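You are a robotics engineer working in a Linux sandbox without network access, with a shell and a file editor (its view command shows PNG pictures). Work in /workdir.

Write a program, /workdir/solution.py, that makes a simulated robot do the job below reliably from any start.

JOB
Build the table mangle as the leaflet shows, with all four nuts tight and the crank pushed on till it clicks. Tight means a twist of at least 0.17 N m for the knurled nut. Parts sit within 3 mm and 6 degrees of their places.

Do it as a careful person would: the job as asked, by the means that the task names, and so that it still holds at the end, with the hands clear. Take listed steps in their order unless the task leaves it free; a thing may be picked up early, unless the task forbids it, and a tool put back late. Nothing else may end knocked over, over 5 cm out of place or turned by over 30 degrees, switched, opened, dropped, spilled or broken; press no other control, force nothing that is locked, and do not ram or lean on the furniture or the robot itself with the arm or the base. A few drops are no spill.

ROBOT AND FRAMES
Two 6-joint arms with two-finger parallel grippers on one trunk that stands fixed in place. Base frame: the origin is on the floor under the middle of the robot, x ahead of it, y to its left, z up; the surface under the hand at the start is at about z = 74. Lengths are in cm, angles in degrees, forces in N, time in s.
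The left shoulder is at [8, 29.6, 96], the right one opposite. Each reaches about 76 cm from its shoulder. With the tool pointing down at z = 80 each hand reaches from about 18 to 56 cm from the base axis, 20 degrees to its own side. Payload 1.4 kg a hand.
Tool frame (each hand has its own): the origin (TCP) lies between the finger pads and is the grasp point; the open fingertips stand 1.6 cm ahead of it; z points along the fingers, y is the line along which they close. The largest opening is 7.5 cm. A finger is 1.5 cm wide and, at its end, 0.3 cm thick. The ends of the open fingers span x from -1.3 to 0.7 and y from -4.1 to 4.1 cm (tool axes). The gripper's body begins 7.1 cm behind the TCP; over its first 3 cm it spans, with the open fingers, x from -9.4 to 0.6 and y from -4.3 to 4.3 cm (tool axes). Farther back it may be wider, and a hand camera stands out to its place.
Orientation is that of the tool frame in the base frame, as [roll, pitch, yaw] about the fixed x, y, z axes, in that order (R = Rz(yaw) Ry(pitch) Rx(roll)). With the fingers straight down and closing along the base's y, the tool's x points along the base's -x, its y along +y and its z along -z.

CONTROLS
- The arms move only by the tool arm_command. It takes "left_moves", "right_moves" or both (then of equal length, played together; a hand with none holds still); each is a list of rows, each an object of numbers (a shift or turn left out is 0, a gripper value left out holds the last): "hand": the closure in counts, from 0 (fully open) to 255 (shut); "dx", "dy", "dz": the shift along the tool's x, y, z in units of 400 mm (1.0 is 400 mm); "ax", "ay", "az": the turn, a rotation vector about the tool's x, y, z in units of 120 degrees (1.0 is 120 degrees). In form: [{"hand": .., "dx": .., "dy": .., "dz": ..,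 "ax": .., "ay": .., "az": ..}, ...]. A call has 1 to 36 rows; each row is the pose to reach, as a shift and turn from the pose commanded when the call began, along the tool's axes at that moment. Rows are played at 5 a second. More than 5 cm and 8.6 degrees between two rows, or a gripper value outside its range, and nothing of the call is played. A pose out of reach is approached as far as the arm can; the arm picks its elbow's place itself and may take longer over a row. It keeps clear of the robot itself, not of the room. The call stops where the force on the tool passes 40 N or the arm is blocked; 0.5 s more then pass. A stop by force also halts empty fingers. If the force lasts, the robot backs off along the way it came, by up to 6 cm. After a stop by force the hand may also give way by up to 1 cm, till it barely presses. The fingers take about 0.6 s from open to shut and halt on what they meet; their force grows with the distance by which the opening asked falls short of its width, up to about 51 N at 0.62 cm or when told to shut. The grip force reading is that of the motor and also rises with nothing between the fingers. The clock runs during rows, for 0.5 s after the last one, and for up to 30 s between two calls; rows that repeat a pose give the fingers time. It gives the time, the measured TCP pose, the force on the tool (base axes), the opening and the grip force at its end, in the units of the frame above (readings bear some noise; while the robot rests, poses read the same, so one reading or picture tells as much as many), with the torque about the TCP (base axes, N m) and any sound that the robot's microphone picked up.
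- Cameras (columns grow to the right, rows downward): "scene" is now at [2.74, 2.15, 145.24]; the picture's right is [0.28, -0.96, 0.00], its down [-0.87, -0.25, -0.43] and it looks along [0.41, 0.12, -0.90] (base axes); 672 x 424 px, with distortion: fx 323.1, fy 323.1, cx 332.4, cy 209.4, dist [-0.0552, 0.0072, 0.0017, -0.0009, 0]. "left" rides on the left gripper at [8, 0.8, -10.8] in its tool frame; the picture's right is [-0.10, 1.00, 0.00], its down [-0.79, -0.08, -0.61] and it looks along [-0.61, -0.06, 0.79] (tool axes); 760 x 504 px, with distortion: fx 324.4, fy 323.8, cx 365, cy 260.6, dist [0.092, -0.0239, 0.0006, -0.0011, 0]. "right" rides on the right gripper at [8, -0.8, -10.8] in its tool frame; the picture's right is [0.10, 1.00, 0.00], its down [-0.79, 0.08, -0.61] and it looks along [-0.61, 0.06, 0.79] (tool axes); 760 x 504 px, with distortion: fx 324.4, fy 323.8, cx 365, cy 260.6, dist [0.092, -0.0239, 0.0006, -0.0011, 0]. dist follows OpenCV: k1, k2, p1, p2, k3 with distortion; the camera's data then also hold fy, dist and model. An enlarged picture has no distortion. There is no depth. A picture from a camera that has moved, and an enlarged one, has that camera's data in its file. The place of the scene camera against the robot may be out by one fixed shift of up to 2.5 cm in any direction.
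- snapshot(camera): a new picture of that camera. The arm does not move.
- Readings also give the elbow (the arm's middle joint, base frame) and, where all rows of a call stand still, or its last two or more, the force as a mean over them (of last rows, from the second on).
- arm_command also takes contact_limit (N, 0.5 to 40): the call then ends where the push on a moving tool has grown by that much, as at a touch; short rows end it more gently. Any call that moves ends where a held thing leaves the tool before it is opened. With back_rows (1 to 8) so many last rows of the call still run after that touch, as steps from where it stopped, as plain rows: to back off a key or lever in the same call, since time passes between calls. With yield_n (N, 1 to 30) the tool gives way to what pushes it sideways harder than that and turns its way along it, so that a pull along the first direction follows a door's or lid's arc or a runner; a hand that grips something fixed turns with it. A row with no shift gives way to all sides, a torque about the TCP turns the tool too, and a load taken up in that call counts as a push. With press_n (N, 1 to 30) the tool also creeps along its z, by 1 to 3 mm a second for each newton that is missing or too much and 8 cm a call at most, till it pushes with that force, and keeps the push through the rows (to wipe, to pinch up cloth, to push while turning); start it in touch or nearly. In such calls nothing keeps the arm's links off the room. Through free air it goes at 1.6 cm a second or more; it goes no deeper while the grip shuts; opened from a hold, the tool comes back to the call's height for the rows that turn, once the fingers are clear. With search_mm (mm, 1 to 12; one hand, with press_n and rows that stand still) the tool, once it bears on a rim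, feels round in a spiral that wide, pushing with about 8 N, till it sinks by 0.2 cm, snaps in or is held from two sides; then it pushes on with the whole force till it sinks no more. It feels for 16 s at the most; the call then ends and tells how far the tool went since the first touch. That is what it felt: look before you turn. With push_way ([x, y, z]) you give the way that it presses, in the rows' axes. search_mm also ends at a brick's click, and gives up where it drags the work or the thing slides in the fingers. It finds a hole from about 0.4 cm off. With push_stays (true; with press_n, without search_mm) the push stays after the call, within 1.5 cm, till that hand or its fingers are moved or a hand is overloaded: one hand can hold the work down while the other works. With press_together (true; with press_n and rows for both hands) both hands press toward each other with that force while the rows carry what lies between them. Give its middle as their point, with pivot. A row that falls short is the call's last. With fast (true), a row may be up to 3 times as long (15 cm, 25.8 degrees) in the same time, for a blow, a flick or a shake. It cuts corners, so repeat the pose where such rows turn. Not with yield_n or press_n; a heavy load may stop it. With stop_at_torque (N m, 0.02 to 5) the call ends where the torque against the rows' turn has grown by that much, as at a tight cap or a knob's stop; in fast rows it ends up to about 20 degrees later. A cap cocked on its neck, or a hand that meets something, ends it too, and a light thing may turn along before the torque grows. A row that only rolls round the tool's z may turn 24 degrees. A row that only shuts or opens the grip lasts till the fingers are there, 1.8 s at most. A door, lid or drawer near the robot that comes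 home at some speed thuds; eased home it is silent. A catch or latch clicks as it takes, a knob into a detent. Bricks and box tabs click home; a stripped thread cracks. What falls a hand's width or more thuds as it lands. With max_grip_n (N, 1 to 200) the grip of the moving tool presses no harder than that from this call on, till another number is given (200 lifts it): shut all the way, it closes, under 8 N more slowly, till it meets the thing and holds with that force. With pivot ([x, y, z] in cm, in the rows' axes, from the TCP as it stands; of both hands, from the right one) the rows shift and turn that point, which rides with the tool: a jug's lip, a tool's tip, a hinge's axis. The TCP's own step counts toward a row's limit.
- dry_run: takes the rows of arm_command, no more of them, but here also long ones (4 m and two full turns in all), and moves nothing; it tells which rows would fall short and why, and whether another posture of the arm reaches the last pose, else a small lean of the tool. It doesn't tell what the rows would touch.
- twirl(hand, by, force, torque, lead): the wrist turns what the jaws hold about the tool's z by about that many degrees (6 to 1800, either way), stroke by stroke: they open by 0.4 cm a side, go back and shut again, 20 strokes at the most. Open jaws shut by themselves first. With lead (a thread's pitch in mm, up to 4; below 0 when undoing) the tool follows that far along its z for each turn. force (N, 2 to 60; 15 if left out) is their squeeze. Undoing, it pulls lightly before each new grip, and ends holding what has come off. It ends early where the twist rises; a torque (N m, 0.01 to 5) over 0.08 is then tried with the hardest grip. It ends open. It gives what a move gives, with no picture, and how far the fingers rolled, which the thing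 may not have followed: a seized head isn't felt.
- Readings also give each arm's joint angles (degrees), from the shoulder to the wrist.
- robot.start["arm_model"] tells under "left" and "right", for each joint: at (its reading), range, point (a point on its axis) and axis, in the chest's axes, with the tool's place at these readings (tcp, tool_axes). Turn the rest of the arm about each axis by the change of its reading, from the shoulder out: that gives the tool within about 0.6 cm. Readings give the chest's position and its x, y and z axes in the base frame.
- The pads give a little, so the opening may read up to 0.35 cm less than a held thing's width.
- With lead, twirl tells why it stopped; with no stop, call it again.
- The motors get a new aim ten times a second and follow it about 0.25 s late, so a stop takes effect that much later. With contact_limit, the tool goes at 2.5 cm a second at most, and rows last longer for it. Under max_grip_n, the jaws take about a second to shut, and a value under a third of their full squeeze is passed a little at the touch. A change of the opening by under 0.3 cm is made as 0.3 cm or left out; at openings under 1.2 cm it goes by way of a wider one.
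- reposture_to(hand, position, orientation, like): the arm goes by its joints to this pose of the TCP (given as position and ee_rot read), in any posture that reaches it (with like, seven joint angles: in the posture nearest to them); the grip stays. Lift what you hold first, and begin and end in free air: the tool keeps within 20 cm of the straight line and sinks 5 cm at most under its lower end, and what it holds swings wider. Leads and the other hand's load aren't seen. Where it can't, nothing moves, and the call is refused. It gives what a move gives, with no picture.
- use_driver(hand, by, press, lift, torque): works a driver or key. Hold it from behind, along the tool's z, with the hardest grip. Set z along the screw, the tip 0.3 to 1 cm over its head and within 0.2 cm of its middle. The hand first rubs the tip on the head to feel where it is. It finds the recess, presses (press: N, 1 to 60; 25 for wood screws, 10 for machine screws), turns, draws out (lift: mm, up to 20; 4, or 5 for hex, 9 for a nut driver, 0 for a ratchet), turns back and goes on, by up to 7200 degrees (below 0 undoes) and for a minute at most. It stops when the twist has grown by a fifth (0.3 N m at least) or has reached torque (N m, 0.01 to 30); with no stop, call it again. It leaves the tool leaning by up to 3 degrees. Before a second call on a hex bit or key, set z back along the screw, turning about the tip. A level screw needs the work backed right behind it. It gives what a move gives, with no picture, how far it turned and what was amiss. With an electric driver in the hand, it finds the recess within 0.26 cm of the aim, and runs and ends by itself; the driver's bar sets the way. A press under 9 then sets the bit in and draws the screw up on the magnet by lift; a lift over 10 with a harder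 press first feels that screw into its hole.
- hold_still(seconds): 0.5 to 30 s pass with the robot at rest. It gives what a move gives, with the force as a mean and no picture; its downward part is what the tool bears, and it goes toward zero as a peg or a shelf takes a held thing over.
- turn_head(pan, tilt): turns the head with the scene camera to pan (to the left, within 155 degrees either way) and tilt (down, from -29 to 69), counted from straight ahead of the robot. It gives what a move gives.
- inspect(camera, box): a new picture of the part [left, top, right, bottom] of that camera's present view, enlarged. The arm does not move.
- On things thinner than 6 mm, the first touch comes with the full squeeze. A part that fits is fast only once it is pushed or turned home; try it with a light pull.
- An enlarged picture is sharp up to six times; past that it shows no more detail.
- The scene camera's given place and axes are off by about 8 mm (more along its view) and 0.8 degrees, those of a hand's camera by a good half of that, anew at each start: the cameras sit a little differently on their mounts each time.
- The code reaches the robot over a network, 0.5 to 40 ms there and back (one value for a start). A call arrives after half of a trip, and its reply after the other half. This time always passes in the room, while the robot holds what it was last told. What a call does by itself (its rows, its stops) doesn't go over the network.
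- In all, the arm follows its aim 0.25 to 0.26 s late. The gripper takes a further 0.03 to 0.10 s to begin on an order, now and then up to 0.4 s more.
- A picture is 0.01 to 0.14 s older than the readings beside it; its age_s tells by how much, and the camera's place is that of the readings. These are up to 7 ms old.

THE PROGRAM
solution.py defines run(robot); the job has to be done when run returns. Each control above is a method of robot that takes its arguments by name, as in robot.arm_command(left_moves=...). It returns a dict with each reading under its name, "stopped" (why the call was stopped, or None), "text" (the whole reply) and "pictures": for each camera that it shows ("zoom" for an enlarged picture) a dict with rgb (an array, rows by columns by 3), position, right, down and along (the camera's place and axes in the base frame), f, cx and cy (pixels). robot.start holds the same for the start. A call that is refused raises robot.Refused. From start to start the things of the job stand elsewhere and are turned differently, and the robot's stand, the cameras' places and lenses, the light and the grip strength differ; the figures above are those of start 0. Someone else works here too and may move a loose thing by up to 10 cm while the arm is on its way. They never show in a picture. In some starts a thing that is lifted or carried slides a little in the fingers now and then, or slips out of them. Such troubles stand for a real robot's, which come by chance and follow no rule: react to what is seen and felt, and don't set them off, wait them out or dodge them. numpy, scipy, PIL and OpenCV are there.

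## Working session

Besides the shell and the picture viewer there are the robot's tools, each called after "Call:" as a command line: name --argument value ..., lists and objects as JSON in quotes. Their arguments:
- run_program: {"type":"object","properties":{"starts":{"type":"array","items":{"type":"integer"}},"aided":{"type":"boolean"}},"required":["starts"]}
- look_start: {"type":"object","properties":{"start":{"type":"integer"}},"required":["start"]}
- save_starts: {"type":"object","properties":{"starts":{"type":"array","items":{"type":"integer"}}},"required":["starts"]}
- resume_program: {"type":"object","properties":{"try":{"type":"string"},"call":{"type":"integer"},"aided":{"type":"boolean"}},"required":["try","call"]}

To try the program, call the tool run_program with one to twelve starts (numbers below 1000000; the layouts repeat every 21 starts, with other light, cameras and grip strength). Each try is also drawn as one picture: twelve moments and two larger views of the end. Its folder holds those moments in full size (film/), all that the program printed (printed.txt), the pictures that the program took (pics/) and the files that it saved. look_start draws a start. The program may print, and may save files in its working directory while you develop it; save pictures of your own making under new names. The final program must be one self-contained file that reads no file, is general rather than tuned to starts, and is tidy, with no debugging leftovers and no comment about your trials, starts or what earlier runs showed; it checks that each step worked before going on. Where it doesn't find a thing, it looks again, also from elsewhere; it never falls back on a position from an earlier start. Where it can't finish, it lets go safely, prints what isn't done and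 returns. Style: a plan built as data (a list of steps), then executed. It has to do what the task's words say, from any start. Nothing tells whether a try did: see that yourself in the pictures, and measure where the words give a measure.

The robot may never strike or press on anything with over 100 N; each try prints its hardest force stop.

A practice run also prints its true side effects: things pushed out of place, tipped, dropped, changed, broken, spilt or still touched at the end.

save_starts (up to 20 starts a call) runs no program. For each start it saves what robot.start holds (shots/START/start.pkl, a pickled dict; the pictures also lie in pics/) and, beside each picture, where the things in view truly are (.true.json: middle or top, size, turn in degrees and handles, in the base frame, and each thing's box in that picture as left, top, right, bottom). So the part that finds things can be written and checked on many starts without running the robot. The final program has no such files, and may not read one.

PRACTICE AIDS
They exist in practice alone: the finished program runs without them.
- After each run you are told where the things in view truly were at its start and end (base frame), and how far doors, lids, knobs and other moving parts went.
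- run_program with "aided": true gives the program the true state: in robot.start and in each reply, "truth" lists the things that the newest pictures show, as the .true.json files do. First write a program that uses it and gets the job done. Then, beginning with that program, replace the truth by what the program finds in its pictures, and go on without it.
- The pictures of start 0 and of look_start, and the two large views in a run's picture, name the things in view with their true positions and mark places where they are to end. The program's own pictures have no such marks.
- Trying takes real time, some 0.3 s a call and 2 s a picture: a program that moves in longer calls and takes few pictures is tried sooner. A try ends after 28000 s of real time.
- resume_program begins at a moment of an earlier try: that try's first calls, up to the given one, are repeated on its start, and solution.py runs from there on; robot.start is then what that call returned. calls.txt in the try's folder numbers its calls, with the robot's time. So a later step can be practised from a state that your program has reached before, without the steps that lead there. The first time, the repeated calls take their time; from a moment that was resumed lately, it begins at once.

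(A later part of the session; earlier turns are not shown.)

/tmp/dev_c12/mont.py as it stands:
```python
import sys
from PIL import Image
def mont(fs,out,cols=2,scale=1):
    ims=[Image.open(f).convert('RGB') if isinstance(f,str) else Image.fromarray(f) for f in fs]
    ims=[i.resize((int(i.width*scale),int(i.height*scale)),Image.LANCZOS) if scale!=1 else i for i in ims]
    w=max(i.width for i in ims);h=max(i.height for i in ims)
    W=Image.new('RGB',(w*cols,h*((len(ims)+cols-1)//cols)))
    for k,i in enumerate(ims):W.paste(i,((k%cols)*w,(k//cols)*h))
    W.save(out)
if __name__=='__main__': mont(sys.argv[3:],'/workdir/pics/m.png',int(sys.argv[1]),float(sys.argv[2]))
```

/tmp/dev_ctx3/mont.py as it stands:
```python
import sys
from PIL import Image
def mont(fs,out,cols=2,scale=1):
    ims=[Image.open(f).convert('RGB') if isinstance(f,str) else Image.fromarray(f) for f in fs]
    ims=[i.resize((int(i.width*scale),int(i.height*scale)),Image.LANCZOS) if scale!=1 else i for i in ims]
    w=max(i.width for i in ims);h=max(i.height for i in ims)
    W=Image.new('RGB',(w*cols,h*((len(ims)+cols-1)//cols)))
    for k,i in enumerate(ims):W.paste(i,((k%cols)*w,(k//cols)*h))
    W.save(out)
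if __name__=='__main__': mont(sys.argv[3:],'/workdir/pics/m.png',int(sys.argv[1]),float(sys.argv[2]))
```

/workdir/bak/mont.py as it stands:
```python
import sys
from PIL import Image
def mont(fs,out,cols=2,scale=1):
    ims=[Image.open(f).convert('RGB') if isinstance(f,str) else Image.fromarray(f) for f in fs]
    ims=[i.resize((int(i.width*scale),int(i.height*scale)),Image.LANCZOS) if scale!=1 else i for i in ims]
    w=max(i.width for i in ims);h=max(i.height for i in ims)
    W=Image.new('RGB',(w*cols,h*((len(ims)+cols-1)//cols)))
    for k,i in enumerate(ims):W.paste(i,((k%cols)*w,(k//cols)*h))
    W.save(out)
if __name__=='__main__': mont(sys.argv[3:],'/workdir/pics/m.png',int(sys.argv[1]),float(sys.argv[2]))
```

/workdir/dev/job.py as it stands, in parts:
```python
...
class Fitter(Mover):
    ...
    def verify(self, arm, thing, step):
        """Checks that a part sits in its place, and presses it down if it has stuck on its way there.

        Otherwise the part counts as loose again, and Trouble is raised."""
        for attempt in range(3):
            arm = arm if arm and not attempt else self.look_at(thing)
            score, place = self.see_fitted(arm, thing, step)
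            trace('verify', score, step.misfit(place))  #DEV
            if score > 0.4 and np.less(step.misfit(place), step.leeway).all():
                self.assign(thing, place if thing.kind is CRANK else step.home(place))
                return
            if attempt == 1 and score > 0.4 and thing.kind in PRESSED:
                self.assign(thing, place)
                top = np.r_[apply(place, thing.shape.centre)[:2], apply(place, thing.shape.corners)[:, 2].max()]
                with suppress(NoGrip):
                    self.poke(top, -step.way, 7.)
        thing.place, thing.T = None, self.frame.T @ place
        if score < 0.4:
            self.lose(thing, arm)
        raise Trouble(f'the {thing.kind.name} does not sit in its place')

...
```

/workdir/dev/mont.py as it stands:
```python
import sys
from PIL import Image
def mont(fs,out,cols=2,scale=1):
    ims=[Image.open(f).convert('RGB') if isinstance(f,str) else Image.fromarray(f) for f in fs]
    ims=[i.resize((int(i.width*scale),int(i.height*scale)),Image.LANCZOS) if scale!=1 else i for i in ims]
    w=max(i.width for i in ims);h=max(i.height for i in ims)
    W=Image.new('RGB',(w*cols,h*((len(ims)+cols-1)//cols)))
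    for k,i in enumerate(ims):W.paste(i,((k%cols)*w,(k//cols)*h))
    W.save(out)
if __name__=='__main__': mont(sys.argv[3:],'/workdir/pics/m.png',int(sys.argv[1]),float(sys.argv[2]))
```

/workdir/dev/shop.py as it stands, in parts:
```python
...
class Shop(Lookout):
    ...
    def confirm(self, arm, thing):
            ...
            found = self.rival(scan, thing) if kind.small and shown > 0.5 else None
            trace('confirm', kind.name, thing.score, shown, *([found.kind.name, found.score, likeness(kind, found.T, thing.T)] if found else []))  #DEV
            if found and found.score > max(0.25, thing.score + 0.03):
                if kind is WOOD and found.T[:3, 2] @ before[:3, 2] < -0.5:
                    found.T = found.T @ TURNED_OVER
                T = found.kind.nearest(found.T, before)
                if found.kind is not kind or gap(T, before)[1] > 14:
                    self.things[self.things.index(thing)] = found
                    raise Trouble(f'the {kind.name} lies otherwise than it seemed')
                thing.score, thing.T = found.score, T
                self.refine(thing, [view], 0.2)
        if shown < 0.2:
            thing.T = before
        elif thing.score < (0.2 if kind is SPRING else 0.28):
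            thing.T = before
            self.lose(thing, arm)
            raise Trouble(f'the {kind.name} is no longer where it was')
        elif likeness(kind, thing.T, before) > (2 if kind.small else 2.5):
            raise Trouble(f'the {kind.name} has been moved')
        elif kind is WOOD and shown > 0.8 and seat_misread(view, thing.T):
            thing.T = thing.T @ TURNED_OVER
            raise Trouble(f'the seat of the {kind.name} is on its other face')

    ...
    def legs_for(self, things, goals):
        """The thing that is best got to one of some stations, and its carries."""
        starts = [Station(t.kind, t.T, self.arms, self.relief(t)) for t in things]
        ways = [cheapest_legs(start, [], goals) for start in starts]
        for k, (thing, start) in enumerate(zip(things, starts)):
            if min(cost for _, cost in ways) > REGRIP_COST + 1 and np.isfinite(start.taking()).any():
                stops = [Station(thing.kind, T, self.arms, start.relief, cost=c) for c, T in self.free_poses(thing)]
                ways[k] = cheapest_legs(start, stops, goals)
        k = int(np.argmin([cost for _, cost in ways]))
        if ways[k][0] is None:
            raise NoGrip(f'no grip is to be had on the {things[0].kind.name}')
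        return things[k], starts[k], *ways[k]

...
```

Call:
run_program --starts '[22,23,26,27,28,31,38,40]' --aided true

```text
start 22: the program ran to its end; ended at 4211 s after 2407 calls; force stops 0; side effects: mg nut0 on the floor; picture: runs/044_start22/film.png
truly, at the start (base frame, cm): mangle frame middle [60.8, 16.9, 84.7], turned 95.0 degrees; drip pan middle [45.7, 63.7, 75.0], turned -151.0 degrees; drive roller middle [48.9, 38.4, 77.4], turned 86.0 degrees; top roller middle [48.2, 47.2, 77.4], turned -94.0 degrees; wooden bearing middle [44.4, 6.4, 75.1], turned 17.0 degrees; brass bearing middle [70.1, -21.7, 76.1], turned 161.0 degrees; coil spring middle [46.3, -0.1, 75.3], turned 96.0 degrees; feed board middle [49.5, -17.0, 74.6], turned -90.0 degrees; wooden bearing middle [31.1, -11.6, 75.7], turned -55.0 degrees; brass bearing middle [41.4, -35.3, 76.1], turned 123.0 degrees; coil spring middle [55.3, -28.3, 75.3], turned 29.0 degrees; feed board middle [63.5, -17.0, 74.6], turned -90.0 degrees; top rail middle [36.2, 15.0, 75.9], turned -93.0 degrees; knurled nut middle [56.9, -20.7, 74.8], turned -148.0 degrees; knurled nut middle [40.3, -11.3, 75.7], turned -114.0 degrees; knurled nut middle [36.7, -28.4, 75.7], turned -92.0 degrees
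truly, at the end (base frame, cm): mangle frame middle [42.2, 18.0, 84.7], turned 85.0 degrees; drip pan middle [42.2, 18.0, 76.6], turned 85.0 degrees; drive roller middle [42.1, 16.7, 82.2], turned 175.0 degrees; top roller middle [42.2, 18.1, 87.1], turned -6.0 degrees; wooden bearing middle [41.0, 5.6, 80.7], turned 85.0 degrees; brass bearing middle [43.4, 30.4, 89.6], turned -95.0 degrees; coil spring middle [43.4, 30.4, 91.8], turned 166.0 degrees; feed board middle [49.1, 17.3, 83.0], turned -95.0 degrees; wooden bearing middle [43.4, 30.4, 80.7], turned 85.0 degrees; brass bearing middle [41.0, 5.5, 89.6], turned 85.0 degrees; coil spring middle [41.1, 5.6, 91.8], turned -37.0 degrees; feed board middle [35.3, 18.7, 83.0], turned -95.0 degrees; top rail middle [42.2, 18.0, 95.2], turned -95.0 degrees; knurled nut middle [23.6, 11.3, 1.2], turned -34.0 degrees; knurled nut middle [43.9, 5.3, 94.9], turned -151.0 degrees; knurled nut middle [38.1, 5.9, 94.9], turned -76.0 degrees

start 23: the program ran to its end; ended at 1414 s after 812 calls; force stops 0; side effects: none; picture: runs/044_start23/film.png
truly, at the start (base frame, cm): mangle frame middle [56.2, 41.4, 84.7], turned -172.0 degrees; drip pan middle [39.6, 83.6, 75.0], turned 48.0 degrees; drive roller middle [44.3, 57.5, 77.4], turned 90.0 degrees; top roller middle [42.9, 66.3, 77.4], turned -90.0 degrees; wooden bearing middle [34.8, -2.7, 76.0], turned 33.0 degrees; brass bearing middle [50.6, 19.0, 76.1], turned -91.0 degrees; coil spring middle [64.1, -6.6, 75.3], turned 112.0 degrees; feed board middle [44.5, 13.6, 74.6], turned -92.0 degrees; wooden bearing middle [45.0, -20.3, 75.1], turned -31.0 degrees; brass bearing middle [52.2, -14.3, 76.1], turned -32.0 degrees; coil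 spring middle [44.6, -14.3, 75.3], turned 172.0 degrees; feed board middle [57.6, 5.5, 74.6], turned -92.0 degrees; top rail middle [32.0, 36.4, 75.9], turned -85.0 degrees; knurled nut middle [33.2, 18.2, 74.8], turned 10.0 degrees; knurled nut middle [29.1, -7.2, 75.7], turned 117.0 degrees; knurled nut middle [32.8, 7.9, 75.7], turned -95.0 degrees
truly, at the end (base frame, cm): mangle frame middle [42.3, 38.5, 84.7], turned -94.0 degrees; drip pan middle [42.3, 38.5, 76.4], turned -94.0 degrees; drive roller middle [67.0, 55.1, 76.5], turned -99.0 degrees; top roller middle [42.9, 66.3, 77.4], turned -89.0 degrees; wooden bearing middle [41.5, 26.1, 80.7], turned 86.0 degrees; brass bearing middle [46.0, 12.1, 76.1], turned -60.0 degrees; coil spring middle [64.1, -6.6, 75.3], turned 112.0 degrees; feed board middle [59.1, -18.9, 74.6], turned -150.0 degrees; wooden bearing middle [43.1, 51.0, 80.7], turned 86.0 degrees; brass bearing middle [52.2, -14.3, 76.1], turned -32.0 degrees; coil spring middle [44.6, -14.3, 75.3], turned 172.0 degrees; feed board middle [57.6, 5.5, 74.6], turned -92.0 degrees; top rail middle [43.3, -6.7, 75.9], turned 61.0 degrees; knurled nut middle [33.2, 18.2, 74.8], turned 10.0 degrees; knurled nut middle [29.1, -7.2, 75.7], turned 117.0 degrees; knurled nut middle [32.8, 7.9, 75.7], turned -95.0 degrees

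start 26: the program ran to its end; ended at 2909 s after 1595 calls; force stops 0; side effects: none; picture: runs/044_start26/film.png
truly, at the start (base frame, cm): mangle frame middle [54.8, 17.2, 84.7], turned -94.0 degrees; drive roller middle [60.2, 38.7, 77.4], turned 90.0 degrees; top roller middle [58.8, 47.4, 77.4], turned -90.0 degrees; wooden bearing middle [56.6, -38.6, 75.1], turned -20.0 degrees; brass bearing middle [56.8, -3.5, 76.1], turned -88.0 degrees; coil spring middle [70.5, -7.9, 75.3], turned 156.0 degrees; feed board middle [48.9, -18.2, 74.6], turned -93.0 degrees; wooden bearing middle [32.7, -16.0, 75.7], turned 5.0 degrees; brass bearing middle [57.3, -20.1, 76.1], turned -153.0 degrees; coil spring middle [41.1, -37.9, 75.3], turned 92.0 degrees; feed board middle [63.5, -17.0, 74.6], turned -90.0 degrees; top rail middle [37.9, 17.7, 75.9], turned -90.0 degrees; knurled nut middle [35.5, 0.4, 74.8], turned -178.0 degrees; knurled nut middle [46.2, -4.7, 75.0], turned 125.0 degrees; knurled nut middle [30.6, -27.8, 74.8], turned 145.0 degrees; knurled nut middle [41.9, -24.5, 75.7], turned 152.0 degrees
truly, at the end (base frame, cm): mangle frame middle [42.7, 18.9, 84.7], turned -101.0 degrees; drip pan middle [42.7, 18.8, 76.4], turned -101.0 degrees; drive roller middle [42.4, 17.6, 82.2], turned -11.0 degrees; top roller middle [42.7, 19.0, 87.1], turned -11.0 degrees; wooden bearing middle [40.3, 6.6, 80.7], turned -101.0 degrees; brass bearing middle [40.4, 6.6, 89.6], turned -101.0 degrees; coil spring middle [45.2, 31.2, 91.8], turned -79.0 degrees; feed board middle [49.6, 17.5, 83.0], turned -101.0 degrees; wooden bearing middle [45.1, 31.1, 80.7], turned 79.0 degrees; brass bearing middle [45.1, 31.1, 89.6], turned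 -101.0 degrees; coil spring middle [40.3, 6.5, 91.8], turned 23.0 degrees; feed board middle [35.9, 20.2, 83.0], turned -101.0 degrees; top rail middle [42.7, 18.8, 95.2], turned -101.0 degrees; knurled nut middle [43.2, 6.1, 94.9], turned -172.0 degrees; knurled nut middle [47.9, 30.6, 94.9], turned 90.0 degrees; knurled nut middle [37.5, 7.2, 94.9], turned -141.0 degrees

start 27: the program ran to its end; ended at 674 s after 329 calls; force stops 0; side effects: none; picture: runs/044_start27/film.png
truly, at the start (base frame, cm): mangle frame middle [57.8, 28.7, 84.7], turned -169.0 degrees; drip pan middle [27.7, 72.2, 75.0], turned -30.0 degrees; drive roller middle [38.5, 47.2, 77.4], turned 88.0 degrees; top roller middle [37.5, 55.9, 77.4], turned -92.0 degrees; wooden bearing middle [19.1, -21.5, 75.5], turned 93.0 degrees; brass bearing middle [44.5, 10.5, 76.1], turned 172.0 degrees; coil spring middle [36.6, 8.8, 75.3], turned -64.0 degrees; feed board middle [38.9, -19.2, 74.6], turned 93.0 degrees; wooden bearing middle [32.2, -19.7, 75.1], turned -88.0 degrees; brass bearing middle [29.2, -9.4, 76.5], turned 159.0 degrees; coil spring middle [36.6, -0.4, 75.3], turned -70.0 degrees; feed board middle [47.1, -9.1, 74.6], turned -93.0 degrees; top rail middle [19.4, 24.6, 75.9], turned 91.0 degrees; knurled nut middle [21.9, -16.1, 75.7], turned 135.0 degrees; knurled nut middle [35.6, 4.7, 74.8], turned 94.0 degrees; knurled nut middle [55.0, -0.6, 74.8], turned 20.0 degrees
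truly, at the end (base frame, cm): mangle frame middle [43.0, 27.6, 84.7], turned -95.0 degrees; drip pan middle [42.9, 27.5, 76.4], turned 85.0 degrees; drive roller middle [38.5, 47.2, 77.4], turned 88.0 degrees; top roller middle [37.5, 55.9, 77.4], turned -92.0 degrees; wooden bearing middle [18.6, -30.0, 75.1], turned 60.0 degrees; brass bearing middle [19.9, 63.9, 76.1], turned 60.0 degrees; coil spring middle [36.6, 8.8, 75.3], turned -64.0 degrees; feed board middle [38.9, -19.2, 74.6], turned 93.0 degrees; wooden bearing middle [41.8, 15.1, 80.7], turned 85.0 degrees; brass bearing middle [29.2, -9.4, 76.5], turned 159.0 degrees; coil spring middle [36.6, -0.4, 75.3], turned -70.0 degrees; feed board middle [47.1, -9.1, 74.6], turned -93.0 degrees; top rail middle [19.4, 24.6, 75.9], turned 91.0 degrees; knurled nut middle [21.9, -16.1, 75.7], turned 135.0 degrees; knurled nut middle [35.6, 4.7, 74.8], turned 94.0 degrees; knurled nut middle [55.0, -0.6, 74.8], turned 20.0 degrees

start 28: the program ran to its end; ended at 5438 s after 3397 calls; force stops 1, the hardest at 43 N; side effects: none; picture: runs/044_start28/film.png
truly, at the start (base frame, cm): mangle frame middle [46.8, 14.6, 84.7], turned 167.0 degrees; drip pan middle [32.2, 58.0, 75.0], turned 18.0 degrees; drive roller middle [47.1, 35.9, 77.4], turned 92.0 degrees; top roller middle [45.4, 44.5, 77.4], turned -88.0 degrees; wooden bearing middle [54.7, -4.9, 75.1], turned -40.0 degrees; brass bearing middle [41.8, -10.3, 76.1], turned -25.0 degrees; coil spring middle [38.3, -29.6, 75.3], turned -132.0 degrees; feed board middle [34.5, -17.0, 74.6], turned -90.0 degrees; wooden bearing middle [43.0, -22.3, 75.1], turned -94.0 degrees; brass bearing middle [21.5, -23.9, 77.0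], turned -59.0 degrees; coil spring middle [22.8, -36.1, 75.3], turned -87.0 degrees; feed board middle [48.5, -17.0, 74.6], turned -90.0 degrees; top rail middle [23.1, 26.4, 75.9], turned 87.0 degrees; knurled nut middle [18.7, 2.3, 74.8], turned 40.0 degrees; knurled nut middle [34.7, -44.5, 74.8], turned -55.0 degrees; knurled nut middle [42.9, -31.6, 74.8], turned 108.0 degrees
truly, at the end (base frame, cm): mangle frame middle [42.8, 15.6, 84.7], turned -117.0 degrees; drip pan middle [42.8, 15.4, 76.9], turned -118.0 degrees; drive roller middle [42.2, 14.4, 82.2], turned 153.0 degrees; top roller middle [42.7, 15.5, 87.1], turned -27.0 degrees; brass bearing middle [48.4, 26.7, 89.6], turned 63.0 degrees; coil spring middle [37.2, 4.3, 91.8], turned -143.0 degrees; feed board middle [49.0, 12.4, 83.0], turned 63.0 degrees; wooden bearing middle [37.1, 4.4, 80.7], turned 63.0 degrees; brass bearing middle [37.2, 4.4, 89.6], turned 63.0 degrees; coil spring middle [48.4, 26.6, 91.8], turned -64.0 degrees; feed board middle [36.5, 18.7, 83.0], turned -117.0 degrees; top rail middle [42.7, 15.5, 95.2], turned 63.0 degrees; knurled nut middle [48.2, 27.7, 94.9], turned 160.0 degrees; knurled nut middle [39.7, 3.1, 94.9], turned -36.0 degrees; knurled nut middle [34.6, 5.7, 94.9], turned 166.0 degrees; crank middle [33.8, -2.1, 79.3], turned 153.0 degrees

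start 31: the program ran to its end; ended at 2735 s after 1486 calls; force stops 0; side effects: none; picture: runs/044_start31/film.png
truly, at the start (base frame, cm): mangle frame middle [63.1, 18.2, 84.7], turned 178.0 degrees; drip pan middle [38.1, 58.0, 75.0], turned -32.0 degrees; drive roller middle [53.5, 33.3, 77.4], turned 87.0 degrees; top roller middle [52.5, 42.1, 77.4], turned -93.0 degrees; wooden bearing middle [52.2, -28.3, 75.1], turned -23.0 degrees; brass bearing middle [40.0, -15.8, 76.1], turned -79.0 degrees; coil spring middle [49.2, -0.4, 75.3], turned 148.0 degrees; feed board middle [45.0, -22.1, 74.6], turned -90.0 degrees; wooden bearing middle [51.5, -7.0, 75.1], turned -132.0 degrees; brass bearing middle [40.8, -29.6, 75.5], turned 17.0 degrees; coil spring middle [42.5, 1.9, 75.3], turned -91.0 degrees; feed board middle [58.5, -22.0, 74.6], turned -90.0 degrees; top rail middle [34.2, 14.6, 75.9], turned -92.0 degrees; knurled nut middle [43.0, 9.5, 74.8], turned -31.0 degrees; knurled nut middle [51.3, -18.1, 74.8], turned 56.0 degrees; knurled nut middle [33.8, -4.8, 74.8], turned 52.0 degrees
truly, at the end (base frame, cm): mangle frame middle [39.4, 13.9, 84.7], turned -111.0 degrees; drip pan middle [39.4, 13.9, 76.4], turned 70.0 degrees; drive roller middle [38.9, 12.4, 82.2], turned 157.0 degrees; top roller middle [39.4, 13.7, 87.2], turned -20.0 degrees; wooden bearing middle [35.0, 2.1, 80.7], turned 69.0 degrees; brass bearing middle [35.0, 2.1, 89.6], turned 69.0 degrees; coil spring middle [43.8, 25.6, 89.2], turned -133.0 degrees; feed board middle [46.0, 11.3, 83.0], turned -111.0 degrees; wooden bearing middle [43.8, 25.5, 80.7], turned 69.0 degrees; brass bearing middle [40.7, -29.6, 75.5], turned 42.0 degrees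; coil spring middle [35.0, 2.2, 91.8], turned 138.0 degrees; feed board middle [32.9, 16.2, 83.0], turned -111.0 degrees; top rail middle [39.4, 13.9, 95.2], turned 70.0 degrees; knurled nut middle [32.3, 3.2, 94.9], turned 11.0 degrees; knurled nut middle [37.8, 1.1, 94.9], turned 101.0 degrees; knurled nut middle [46.5, 24.5, 94.9], turned -60.0 degrees

start 38: the program ran to its end; ended at 2324 s after 1334 calls; force stops 1, the hardest at 40 N; side effects: none; picture: runs/044_start38/film.png
truly, at the start (base frame, cm): mangle frame middle [38.7, 53.9, 84.7], turned -54.0 degrees; drip pan middle [-8.6, 75.0, 75.0], turned -16.0 degrees; drive roller middle [18.1, 64.5, 77.4], turned 134.0 degrees; top roller middle [11.0, 69.8, 77.4], turned -46.0 degrees; wooden bearing middle [39.7, 11.8, 75.1], turned -156.0 degrees; brass bearing middle [51.4, 35.5, 76.1], turned 160.0 degrees; coil spring middle [57.7, 2.7, 75.3], turned 97.0 degrees; feed board middle [54.1, 23.0, 74.6], turned -45.0 degrees; wooden bearing middle [64.3, 3.5, 75.1], turned 49.0 degrees; brass bearing middle [43.4, 17.0, 77.0], turned -64.0 degrees; coil spring middle [66.6, 9.0, 75.3], turned 122.0 degrees; feed board middle [64.2, 32.9, 74.6], turned -48.0 degrees; top rail middle [25.0, 41.5, 75.9], turned -50.0 degrees; knurled nut middle [73.2, 13.8, 74.8], turned 43.0 degrees; knurled nut middle [50.3, 0.6, 74.8], turned 117.0 degrees; knurled nut middle [62.3, 25.8, 74.8], turned -102.0 degrees
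truly, at the end (base frame, cm): mangle frame middle [36.7, 52.1, 84.7], turned -49.0 degrees; drip pan middle [36.2, 51.9, 76.9], turned 132.0 degrees; drive roller middle [35.7, 53.1, 82.2], turned -139.0 degrees; top roller middle [36.7, 52.1, 87.1], turned -139.0 degrees; wooden bearing middle [28.4, 61.5, 80.7], turned -49.0 degrees; brass bearing middle [28.5, 61.5, 89.6], turned 131.0 degrees; coil spring middle [28.4, 61.4, 91.8], turned -177.0 degrees; feed board middle [31.3, 47.5, 83.0], turned 131.0 degrees; wooden bearing middle [44.8, 42.6, 80.7], turned 131.0 degrees; brass bearing middle [44.9, 42.6, 89.6], turned -49.0 degrees; feed board middle [42.0, 56.7, 83.8], turned 132.0 degrees; top rail middle [36.7, 52.1, 95.2], turned 131.0 degrees; knurled nut middle [47.1, 44.5, 94.9], turned 59.0 degrees; knurled nut middle [30.7, 63.4, 94.9], turned 143.0 degrees; knurled nut middle [42.7, 40.7, 94.9], turned -121.0 degrees; knurled nut middle [26.3, 59.6, 94.9], turned 90.0 degrees

start 40: the program ran to its end; ended at 3140 s after 1782 calls; force stops 0; side effects: none; picture: runs/044_start40/film.png
truly, at the start (base frame, cm): mangle frame middle [66.1, 32.0, 84.7], turned 1.0 degrees; drip pan middle [34.6, 77.8, 75.0], turned 124.0 degrees; drive roller middle [44.0, 47.9, 77.4], turned 88.0 degrees; top roller middle [42.8, 56.6, 77.4], turned -92.0 degrees; wooden bearing middle [57.6, 10.1, 75.1], turned 94.0 degrees; brass bearing middle [33.1, -4.9, 77.0], turned -58.0 degrees; coil spring middle [35.1, 2.2, 76.2], turned 20.0 degrees; feed board middle [44.5, -6.7, 74.6], turned -91.0 degrees; wooden bearing middle [34.0, -25.0, 75.1], turned -176.0 degrees; brass bearing middle [51.1, -8.1, 76.1], turned 105.0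 degrees; coil spring middle [49.4, -23.3, 75.3], turned 171.0 degrees; feed board middle [59.8, -8.0, 74.6], turned -86.0 degrees; top rail middle [31.0, 22.3, 75.9], turned -89.0 degrees; knurled nut middle [68.3, 16.3, 74.8], turned 95.0 degrees; knurled nut middle [41.1, 20.4, 74.8], turned 56.0 degrees; knurled nut middle [42.3, -28.2, 74.8], turned 131.0 degrees
truly, at the end (base frame, cm): mangle frame middle [44.2, 28.2, 84.7], turned 88.0 degrees; drip pan middle [44.1, 28.2, 76.4], turned 88.0 degrees; drive roller middle [44.2, 26.9, 82.2], turned 178.0 degrees; top roller middle [44.2, 28.1, 87.1], turned -2.0 degrees; wooden bearing middle [43.7, 15.6, 80.7], turned 88.0 degrees; brass bearing middle [43.7, 15.6, 89.6], turned 88.0 degrees; coil spring middle [43.9, 15.6, 91.8], turned -12.0 degrees; feed board middle [51.2, 27.9, 83.0], turned -92.0 degrees; brass bearing middle [44.7, 40.6, 89.6], turned 88.0 degrees; coil spring middle [28.4, 41.5, 74.8], turned -29.0 degrees; feed board middle [37.1, 28.4, 83.0], turned -92.0 degrees; top rail middle [44.3, 28.1, 95.2], turned -92.0 degrees; knurled nut middle [47.6, 40.6, 94.9], turned 132.0 degrees; knurled nut middle [46.6, 15.6, 94.9], turned -5.0 degrees; knurled nut middle [41.8, 40.8, 94.9], turned 54.0 degrees; knurled nut middle [40.8, 15.8, 94.9], turned 155.0 degrees
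```

```bash
cd /workdir; pkill -f 'sleep 240'; awk 'NR%6==2' /tmp/mem.log | head -8 | cut -c1-130; for s in 22 23 26 27 28 31 38 40; do echo "== $s: $(grep -E 'STEP|TROUBLE|FAILED|END' runs/044_start$s/log.txt | awk '/STEP/{st=$3;next} /END/{print $0;next} {c=$1; $1=""; sub(/ TROUBLE/,""); if($0==last){n++} else {printf "%s; %s/%s%s", (n?" x" n+1:""), st,c,$0; n=0}; last=$0}' | sed 's/wooden bearing/wood/g; s/brass bearing/brass/g; s/knurled nut/nut/g; s/ the / /g; s/is no longer where it was/gone/g; s/has slipped out of fingers/slipped/g; s/no grip is to be had on/nogrip/g; s/lies otherwise than it seemed/otherwise/g; s/does not sit in its place/not seated/g' | cut -c1-1100)"; done
```

```text
05:09:14 3127 857 21/0 16/0 16/0 467/26 562/26 15/0 455/25 16/0 131/23 16/0 414/21 16/0 338/19 15/0 421/20 16/0 353/20 6.27
05:33:14 2522 1462 21/0 16/0 16/0 351/16 515/18 16/0 301/17 16/0 265/15 16/0 268/15 16/0 383/19 16/0 347/16 2.30
05:57:14 2239 1744 21/0 16/0 16/0 391/12 319/15 16/0 327/11 16/0 390/10 16/0 371/13 16/0 358/10 0.49
06:21:15 2000 1984 21/0 16/0 16/0 357/11 314/12 16/0 392/10 16/0 384/15 16/0 396/11 0.81
06:45:15 1086 2898 21/0 16/0 395/15 16/0 366/11 0.28
07:09:15 689 3295 21/0 16/0 395/15 0.40
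== 22: ; 1/c241 drip pan has been moved; 13/c786 right arm was stopped: stopped in row 10 (right hand): held thing left tool; commanded pose is now measured one; 17/c1035 nut otherwise; 17/c1046 nogrip nut; 17/c1109 nut not seated; 17/c1153 no nut is to be seen x6; 17/c1372 FAILED 17 no nut is to be seen; 18/c1420 no nut is to be seen x9; 18/c1774 FAILED 18 no nut is to be seen; 19/c1802 left arm does not get where it is sent; 20/c1861 nogrip feed board; 21/c1923 nogrip crank x3; 24/c2314 a part does not stay where it is pushedc2407 END real=5878
== 23: ; 1/c241 nogrip drip pan x6; 1/c409 drip pan not seated; 4/c540 drive roller is out of reach; 4/c577 drive roller gone x2; 4/c644 no drive roller is to be seen x2; 4/c744 drive roller gone; 4/c782 left arm was stopped: stopped in row 30 (left hand): arm was blocked; commanded pose is now measured one; 4/c804 fingers met something on their way round drive roller; 4/c812 nogrip drive roller; 4/c812 FAILED 4 nogrip drive rollerc812 END real=1916
== 26: ; 11/c643 nut otherwise; 12/c692 nut is not to be made out on its stud; 13/c760 nut otherwise; 13/c763 a straight move leaves reach of arm; 17/c998 nut is out of reach; 17/c1027 left arm was stopped: stopped in row 8 (left hand): held thing left tool; commanded pose is now measured one; 20/c1222 nogrip feed board; 21/c1290 nogrip crank; 21/c1316 left arm was stopped: stopped in row 4 (left hand): held thing left tool; commanded pose is now measured one; 23/c1480 no free way for left arm x3; 24/c1523 crank is not to be made out; 24/c1552 no free way for left armc1595 END real=4574
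== 27: ; 3/c312 nogrip wood; 3/c329 no free way for right arm x8; 3/c329 FAILED 3 no free way for right armc329 END real=1067
== 28: ; 3/c330 wood gone; 9/c662 left arm does not get where it is sent; 9/c664 left arm was stopped: stopped in row 21 (left hand): force on tool passed its limit at 43 N (the readings are from after stop); commanded pose is now measured one; 9/c682 spring has been moved; 15/c1057 nut not seated; 15/c1057 nut is out of reach; 15/c1116 nogrip nut; 15/c1161 no free way for left arm; 15/c1213 nogrip nut x5; 15/c1422 FAILED 15 nogrip nut; 16/c1476 nogrip nut; 16/c1572 nut not seated; 16/c1619 nut gone x7; 16/c1949 FAILED 16 nut gone; 17/c2011 nut gone; 17/c2067 no nut is to be seen; 17/c2123 nut gone x5; 17/c2351 nut is out of reach; 17/c2411 nut gone; 17/c2411 FAILED 17 nut gone; 18/c2471 nut gone x8; 18/c2933 no nut is to be seen; 18/c2933 FAILED 18 no nut is to be seen; 21/c3182 crank does not go in; 24/c3343 no hand gets to where it has to press x4; 25/c3385 no free way for left armc3397 END real=7323
== 31: ; 7/c550 brass is out of reach x9; 7/c644 FAILED 7 brass is out of reach; 10/c718 top rail gone; 23/c1398 no free way for left arm x3; 23/c1413 end of top roller is not to be made out; 24/c1467 no hand gets to where it has to pressc1486 END real=4450
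== 38: ; /c2 no free way for right arm; 1/c207 drip pan not seated x2; 4/c377 drive roller gone; 4/c398 drive roller has been moved; 15/c892 nut gone; 16/c944 nut is not to be made out on its stud x2; 20/c1200 no free way for left arm x2; 21/c1219 crank is out of reach x2; 21/c1258 nogrip crank; 21/c1293 crank gone; 21/c1308 nogrip crank x5; 21/c1308 FAILED 21 nogrip crank; 22/c1310 nogrip crank x9; 22/c1310 FAILED 22 nogrip crank; 24/c1320 FAILED 24 Traceback (most recent call last):c1334 END real=3894
== 40: ; 1/c255 drip pan has been moved; 1/c283 drip pan lies badly in fingers; 3/c360 wood otherwise; 9/c590 spring has been moved x6; 9/c773 left arm does not get where it is sent; 9/c789 spring gone; 9/c789 spring is out of reach; 9/c789 FAILED 9 spring is out of reach; 15/c1051 left arm was stopped: stopped in row 5 (left hand): held thing left tool; commanded pose is now measured one; 20/c1315 nogrip feed board; 21/c1377 nogrip crank; 23/c1606 no free way for left armc1782 END real=4966
```

```bash
cd /workdir; W=120 ./L 044_start22 1075 1112 ' (sided|room|rest|side|missing|identify|small|frame) ' | tail -22; echo; W=120 ./L 044_start28 1020 1058 ' (sided|room|rest|side|missing|identify|small|frame) ' | tail -24
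```

```text
c1079 held nut .67 [-.19 -.01 .56 0 -.91 0] #341
c1080   ERR nut [.03 -.15 -.54] tilt 1.49 [177, 0, 0]
c1080 align nut 1.90 .69 [-.11 .01 1.24 -.12 -1.45 .24] 
c1086 held nut .64 [-.17 -.01 .53 -.06 -.88 -.07] #344
c1087   ERR nut [-.01 -.10 -.57] tilt .78 [178, 0, 0]
c1087 align nut 1.05 .07 [.15 .05 1.11 .09 -.61 -.08] 
c1088 lower .15 [.02 .09 .23 .10 -.21 -.10] [-.80 .30 .10]
c1089 lower -.02 [.01 .06 .15 .10 .09 -.11] [1.40 .10 2.00]
c1091 held nut .62 [-.15 -.01 .51 -.11 -1.28 -.06] #347
c1092   ERR nut [.01 -.06 -.51] tilt .47 [179, 0, 0]
c1092 in? [.15 .11 .17 .07 .28 .06]
c1093 REPLY arm_command {} t: 1997.8 | heard: thud
c1094 REPLY arm_command {} t: 1999.0 | heard: thud, thud
c1097 fitted nut .15 [-.21 -.08 -.12 -.21 -.45 0] #352
c1097 verify .15 (-.11 .23 .50)
c1102 fitted nut .14 [.10 .13 -.61 -.35 .57 0] #355
c1102 verify .14 (-.60 .17 .66)
c1107 fitted nut .16 [.07 .11 -.66 -.73 .37 0] #358
c1107 verify .16 (-.64 .14 .82)
c1109 small
c1109 TROUBLE the nut does not sit in its place

c1022 held nut .58 [-.16 -.03 .21 .10 2.97 .11] #344
c1023   ERR nut [-.18 0 -.33] tilt 1.20 [27, 0, 0]
c1023 align nut 1.05 .07 [.10 .26 .85 .12 1.39 .44] 
c1024 lower .15 [-.02 .09 .57 .06 .64 .37] [-1.10 1.60 4.10]
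c1028 held nut .60 [-.23 -.01 .28 .03 5.58 -.01] #347
c1029   ERR nut [-.16 .06 -.78] tilt 2.05 [26, 0, 0]
c1029 align nut 1.90 .49 [0 .13 1.30 .27 2.32 .28] 
c1033 held nut .63 [-.40 -.05 .55 .09 5.16 .06] #350
c1034   ERR nut [-.13 -.02 -.81] tilt .37 [24, 0, 0]
c1034 align nut 1.05 .04 [.13 .08 .97 -.05 .36 -.11] 
c1035 lower .15 [0 -.03 .17 -.11 -.15 -.06] [1.40 .60 1.30]
c1036 lower -.02 [-.04 -.01 .14 -.03 .25 -.03] [1.40 1.40 2.10]
c1038 held nut .64 [-.42 -.05 .56 .09 5.67 .07] #353
c1039   ERR nut [-.23 -.01 -.82] tilt .48 [24, 0, 0]
c1039 in? [.13 .13 .06 .03 .50 -.06]
c1040 REPLY arm_command {} t: 1813.2 | heard: thud | stops so far: 1, the hardest at 43 N
c1044 fitted nut .20 [.14 .03 -.26 -.36 .13 0] #358
c1044 verify .20 (-.25 .14 .38)
c1049 fitted nut .09 [.01 0 -.32 0 .02 0] #361
c1049 verify .09 (-.32 .01 .02)
c1054 fitted nut .09 [.10 0 .07 -.18 .13 0] #364
c1054 verify .09 (0.08 .10 .22)
c1057 TROUBLE the nut does not sit in its place
c1057 TROUBLE the nut is out of reach
```

```bash
cd /workdir; W=120 ./L 044_start22 1046 1079 ' (sided|room|rest|side|missing|small|frame) ' | grep -v REPLY | tail -12; W=120 ./L 044_start28 985 1022 ' (sided|room|rest|side|missing|small|frame) ' | grep -A9 'STEP 15'; cd dev; rm -f ../pics/m.png; python3 mont.py 3 0.6 ../runs/044_start22/dbg/{340,344,348}.jpg ../runs/044_start28/dbg/{340,353,354}.jpg
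```

```text
c1046 legs nut 2 18.76 right leans 44.98 -45.00 [57.57 -26.16 75.17] [37.00 -1.00 74.00]
c1049 refine nut .69 [-.02 .15 .02] .99 #336
c1049 confirm nut .76 1.00 knurled nut .75 .04
c1052 refine nut .65 [-.02 .04 -.08] .14 #337
c1054 gripped nut 2.18 50.90 [.02 .11 -.03 .01 .07 -.09]
c1058 held nut .71 [-.03 0 0 -.01 -.11 .01] #338
c1061 legs nut 1 2.67 left leans -15.00 -14.49 [37.00 -1.00 74.80] [40.65 30.66 94.79]
c1067 refine nut .63 [-.13 -.56 -.04] 1.02 #339
c1067 confirm nut .56 1.00 knurled nut .44 .98
c1070 refine nut .65 [-.03 -.02 -.04] .05 #340
c1072 gripped nut 2.18 51.10 [.16 .06 .06 -.19 .11 -.23]
c1079 held nut .67 [-.19 -.01 .56 0 -.91 0] #341
c1002 STEP 15 fit nut
c1002 legs nut 1 4.03 left leans -16.90 -44.96 [18.88 2.16 75.04] [50.96 25.59 94.59]
c1006 refine nut .44 [.07 .25 -.01] .19 #339
c1006 confirm nut .45 1.00 knurled nut .46 .26
c1009 refine nut .35 [-.11 -.04 -.06] .08 #340
c1011 gripped nut 2.18 58.20 [.04 -.16 0 -.09 .32 -.28]
c1017 held nut .51 [-.09 -.01 .07 .01 1.27 0] #341
c1018   ERR nut [-.17 .01 -.38] tilt 1.31 [29, 0, 0]
c1018 align nut 1.90 .39 [.37 .15 1.40 -.28 1.65 .62] 
c1022 held nut .58 [-.16 -.03 .21 .10 2.97 .11] #344
```

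View /workdir/pics/m.png

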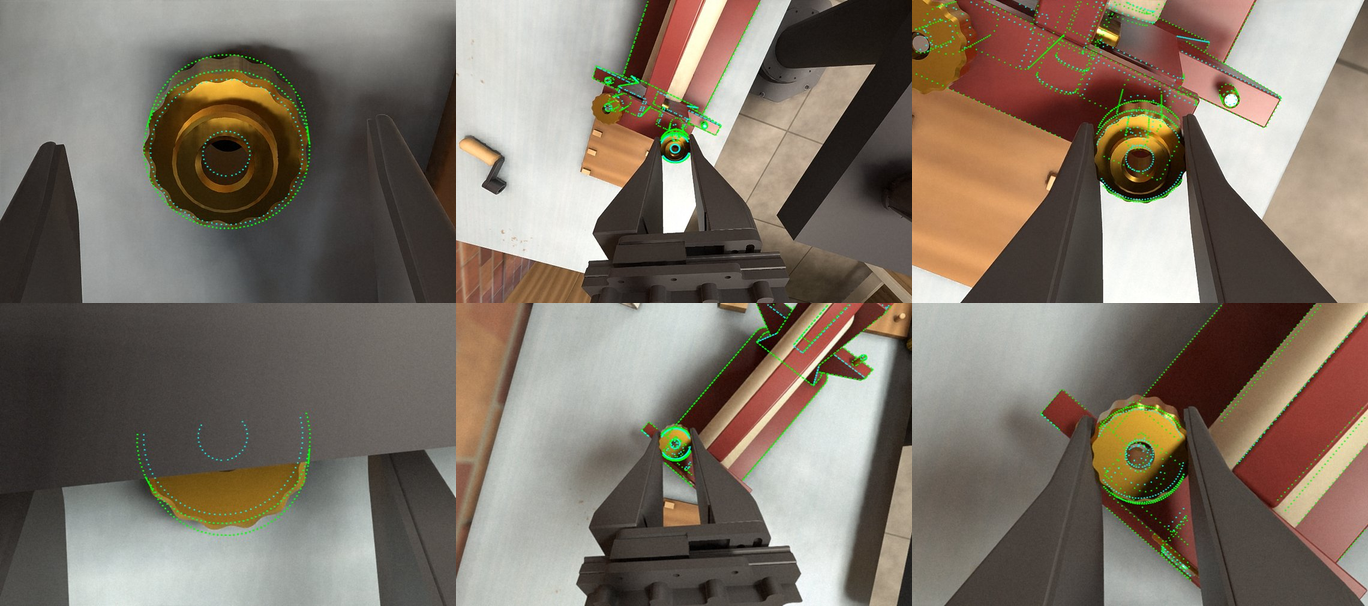

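```bash
cd /workdir; for s in 22 23 26 27 28 31 38 40; do echo "== $s"; awk '/STEP 1 /{on=1} /STEP 2 /{on=0} on' runs/044_start$s/log.txt | grep -E 'legs|rocked|verify|TRUE|in\?' | sed 's/drip pan //; s/-0\.00/0/g; s/0\.00/0/g; s/ 0\./ ./g; s/-0\./-./g; s/\[0\./[./g; s/\] \[[^]]*\] *$/]/' | awk '{ $1=""; print substr($0,1,62)}' | tail -5 | tr '\n' '|'; echo; grep 'TRUE drip' runs/044_start$s/log.txt | tail -1 | cut -c1-70; done
```

```text
== 22
 legs 1 3.70 left leans 20.01 20 [45.69 63.55 74.94]| rocked [-.21 .10 .43 .46 1.01 .35]| in? [.06 .13 .51 .42 -.39 .24]| verify .62 (0.28 .01 1.25)| TRUE [0 0 2.60] -180 tilt 5 [1.40 3.90]|
c2407   TRUE drip pan [0.00 0.00 2.60] -180.00 tilt 5 [1.40 3.90]
== 23
 legs 1 .71 left leans -.22 -.13 [42.56 38.52 77.05]| rocked [-.11 -.18 .04 -.03 .51 .27]| in? [-.03 .02 .14 .04 -.23 .15]| verify .65 (0.04 .05 .53)| TRUE [0 0 2.40] 0 tilt 0 [1.40 3.40]|
c443   TRUE drip pan [0.00 0.00 2.40] 0.00 tilt 0 [1.40 3.40]
== 26
 rocked [-.08 -.07 .21 -.36 -.26 -.04]| in? [-.25 -.06 .30 -.64 -1.32 -.22]| verify .60 (0.42 .07 .69)| verify .53 (0.38 .13 2.22)| TRUE [.10 .02 2.60] 0 tilt 5 [1.40 3.90]|
c1595   TRUE drip pan [0.10 0.02 2.40] 0.00 tilt 0 [1.40 3.40]
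== 27
 legs 1 .60 left leans -.01 0 [27.81 72.50 74.99]| rocked [-.16 -.22 -.06 -.32 1.05 .11]| in? [-.05 -.07 -.03 -.16 .12 -.09]| verify .65 (0.02 .04 .29)| TRUE [.11 -.09 2.40] -180 tilt 0 [1.40 3.40]|
c239   TRUE drip pan [0.11 -0.09 2.40] -180.00 tilt 0 [1.40 3.40]
== 28
 legs 1 .60 left leans -.01 0 [32.11 58.06 75.00]| rocked [-.35 .06 .37 .16 2.43 -.55]| in? [-.08 .13 .54 .26 -1.36 -.84]| verify .51 (0.40 .11 1.38)| TRUE [.18 .09 2.90] -1.00 tilt 0 [1.90 3.90]|
c3397   TRUE drip pan [0.18 0.09 2.90] -1.00 tilt 0 [1.90 3.90]
== 31
 legs 1 1.40 left leans .02 0 [37.57 56.95 75.00]| rocked [-.11 -.09 -.10 .18 .88 0]| in? [.02 -.03 .06 .37 -.43 .01]| verify .58 (0.01 .01 .23)| TRUE [-.09 -.04 2.40] -179.00 tilt 0 [1.40 3.40]|
c1486   TRUE drip pan [0.00 0.00 2.40] -179.00 tilt 0 [1.40 3.40]
== 38
 legs 1 .89 left leans .62 .19 [36.82 52.13 76.64]| rocked [-.21 .52 .47 .66 1.63 .07]| in? [.07 .53 .65 .37 -1.07 .48]| verify .49 (0.35 .23 1.45)| TRUE [.18 .51 2.90] 1.00 tilt 0 [1.90 3.90]|
c1334   TRUE drip pan [0.18 0.51 2.90] 1.00 tilt 0 [1.90 3.90]
== 40
 legs 1 1.05 left leans 0 .19 [38.00 71.00 75.00]| rocked [-.11 .03 -.06 .10 .82 .16]| in? [-.03 -.05 .03 .09 -.23 .06]| verify .61 (0.11 .07 .32)| TRUE [0 -.10 2.40] -180 tilt 0 [1.40 3.40]|
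c1782   TRUE drip pan [0.00 -0.10 2.40] -180.00 tilt 0 [1.40 3.40]
```

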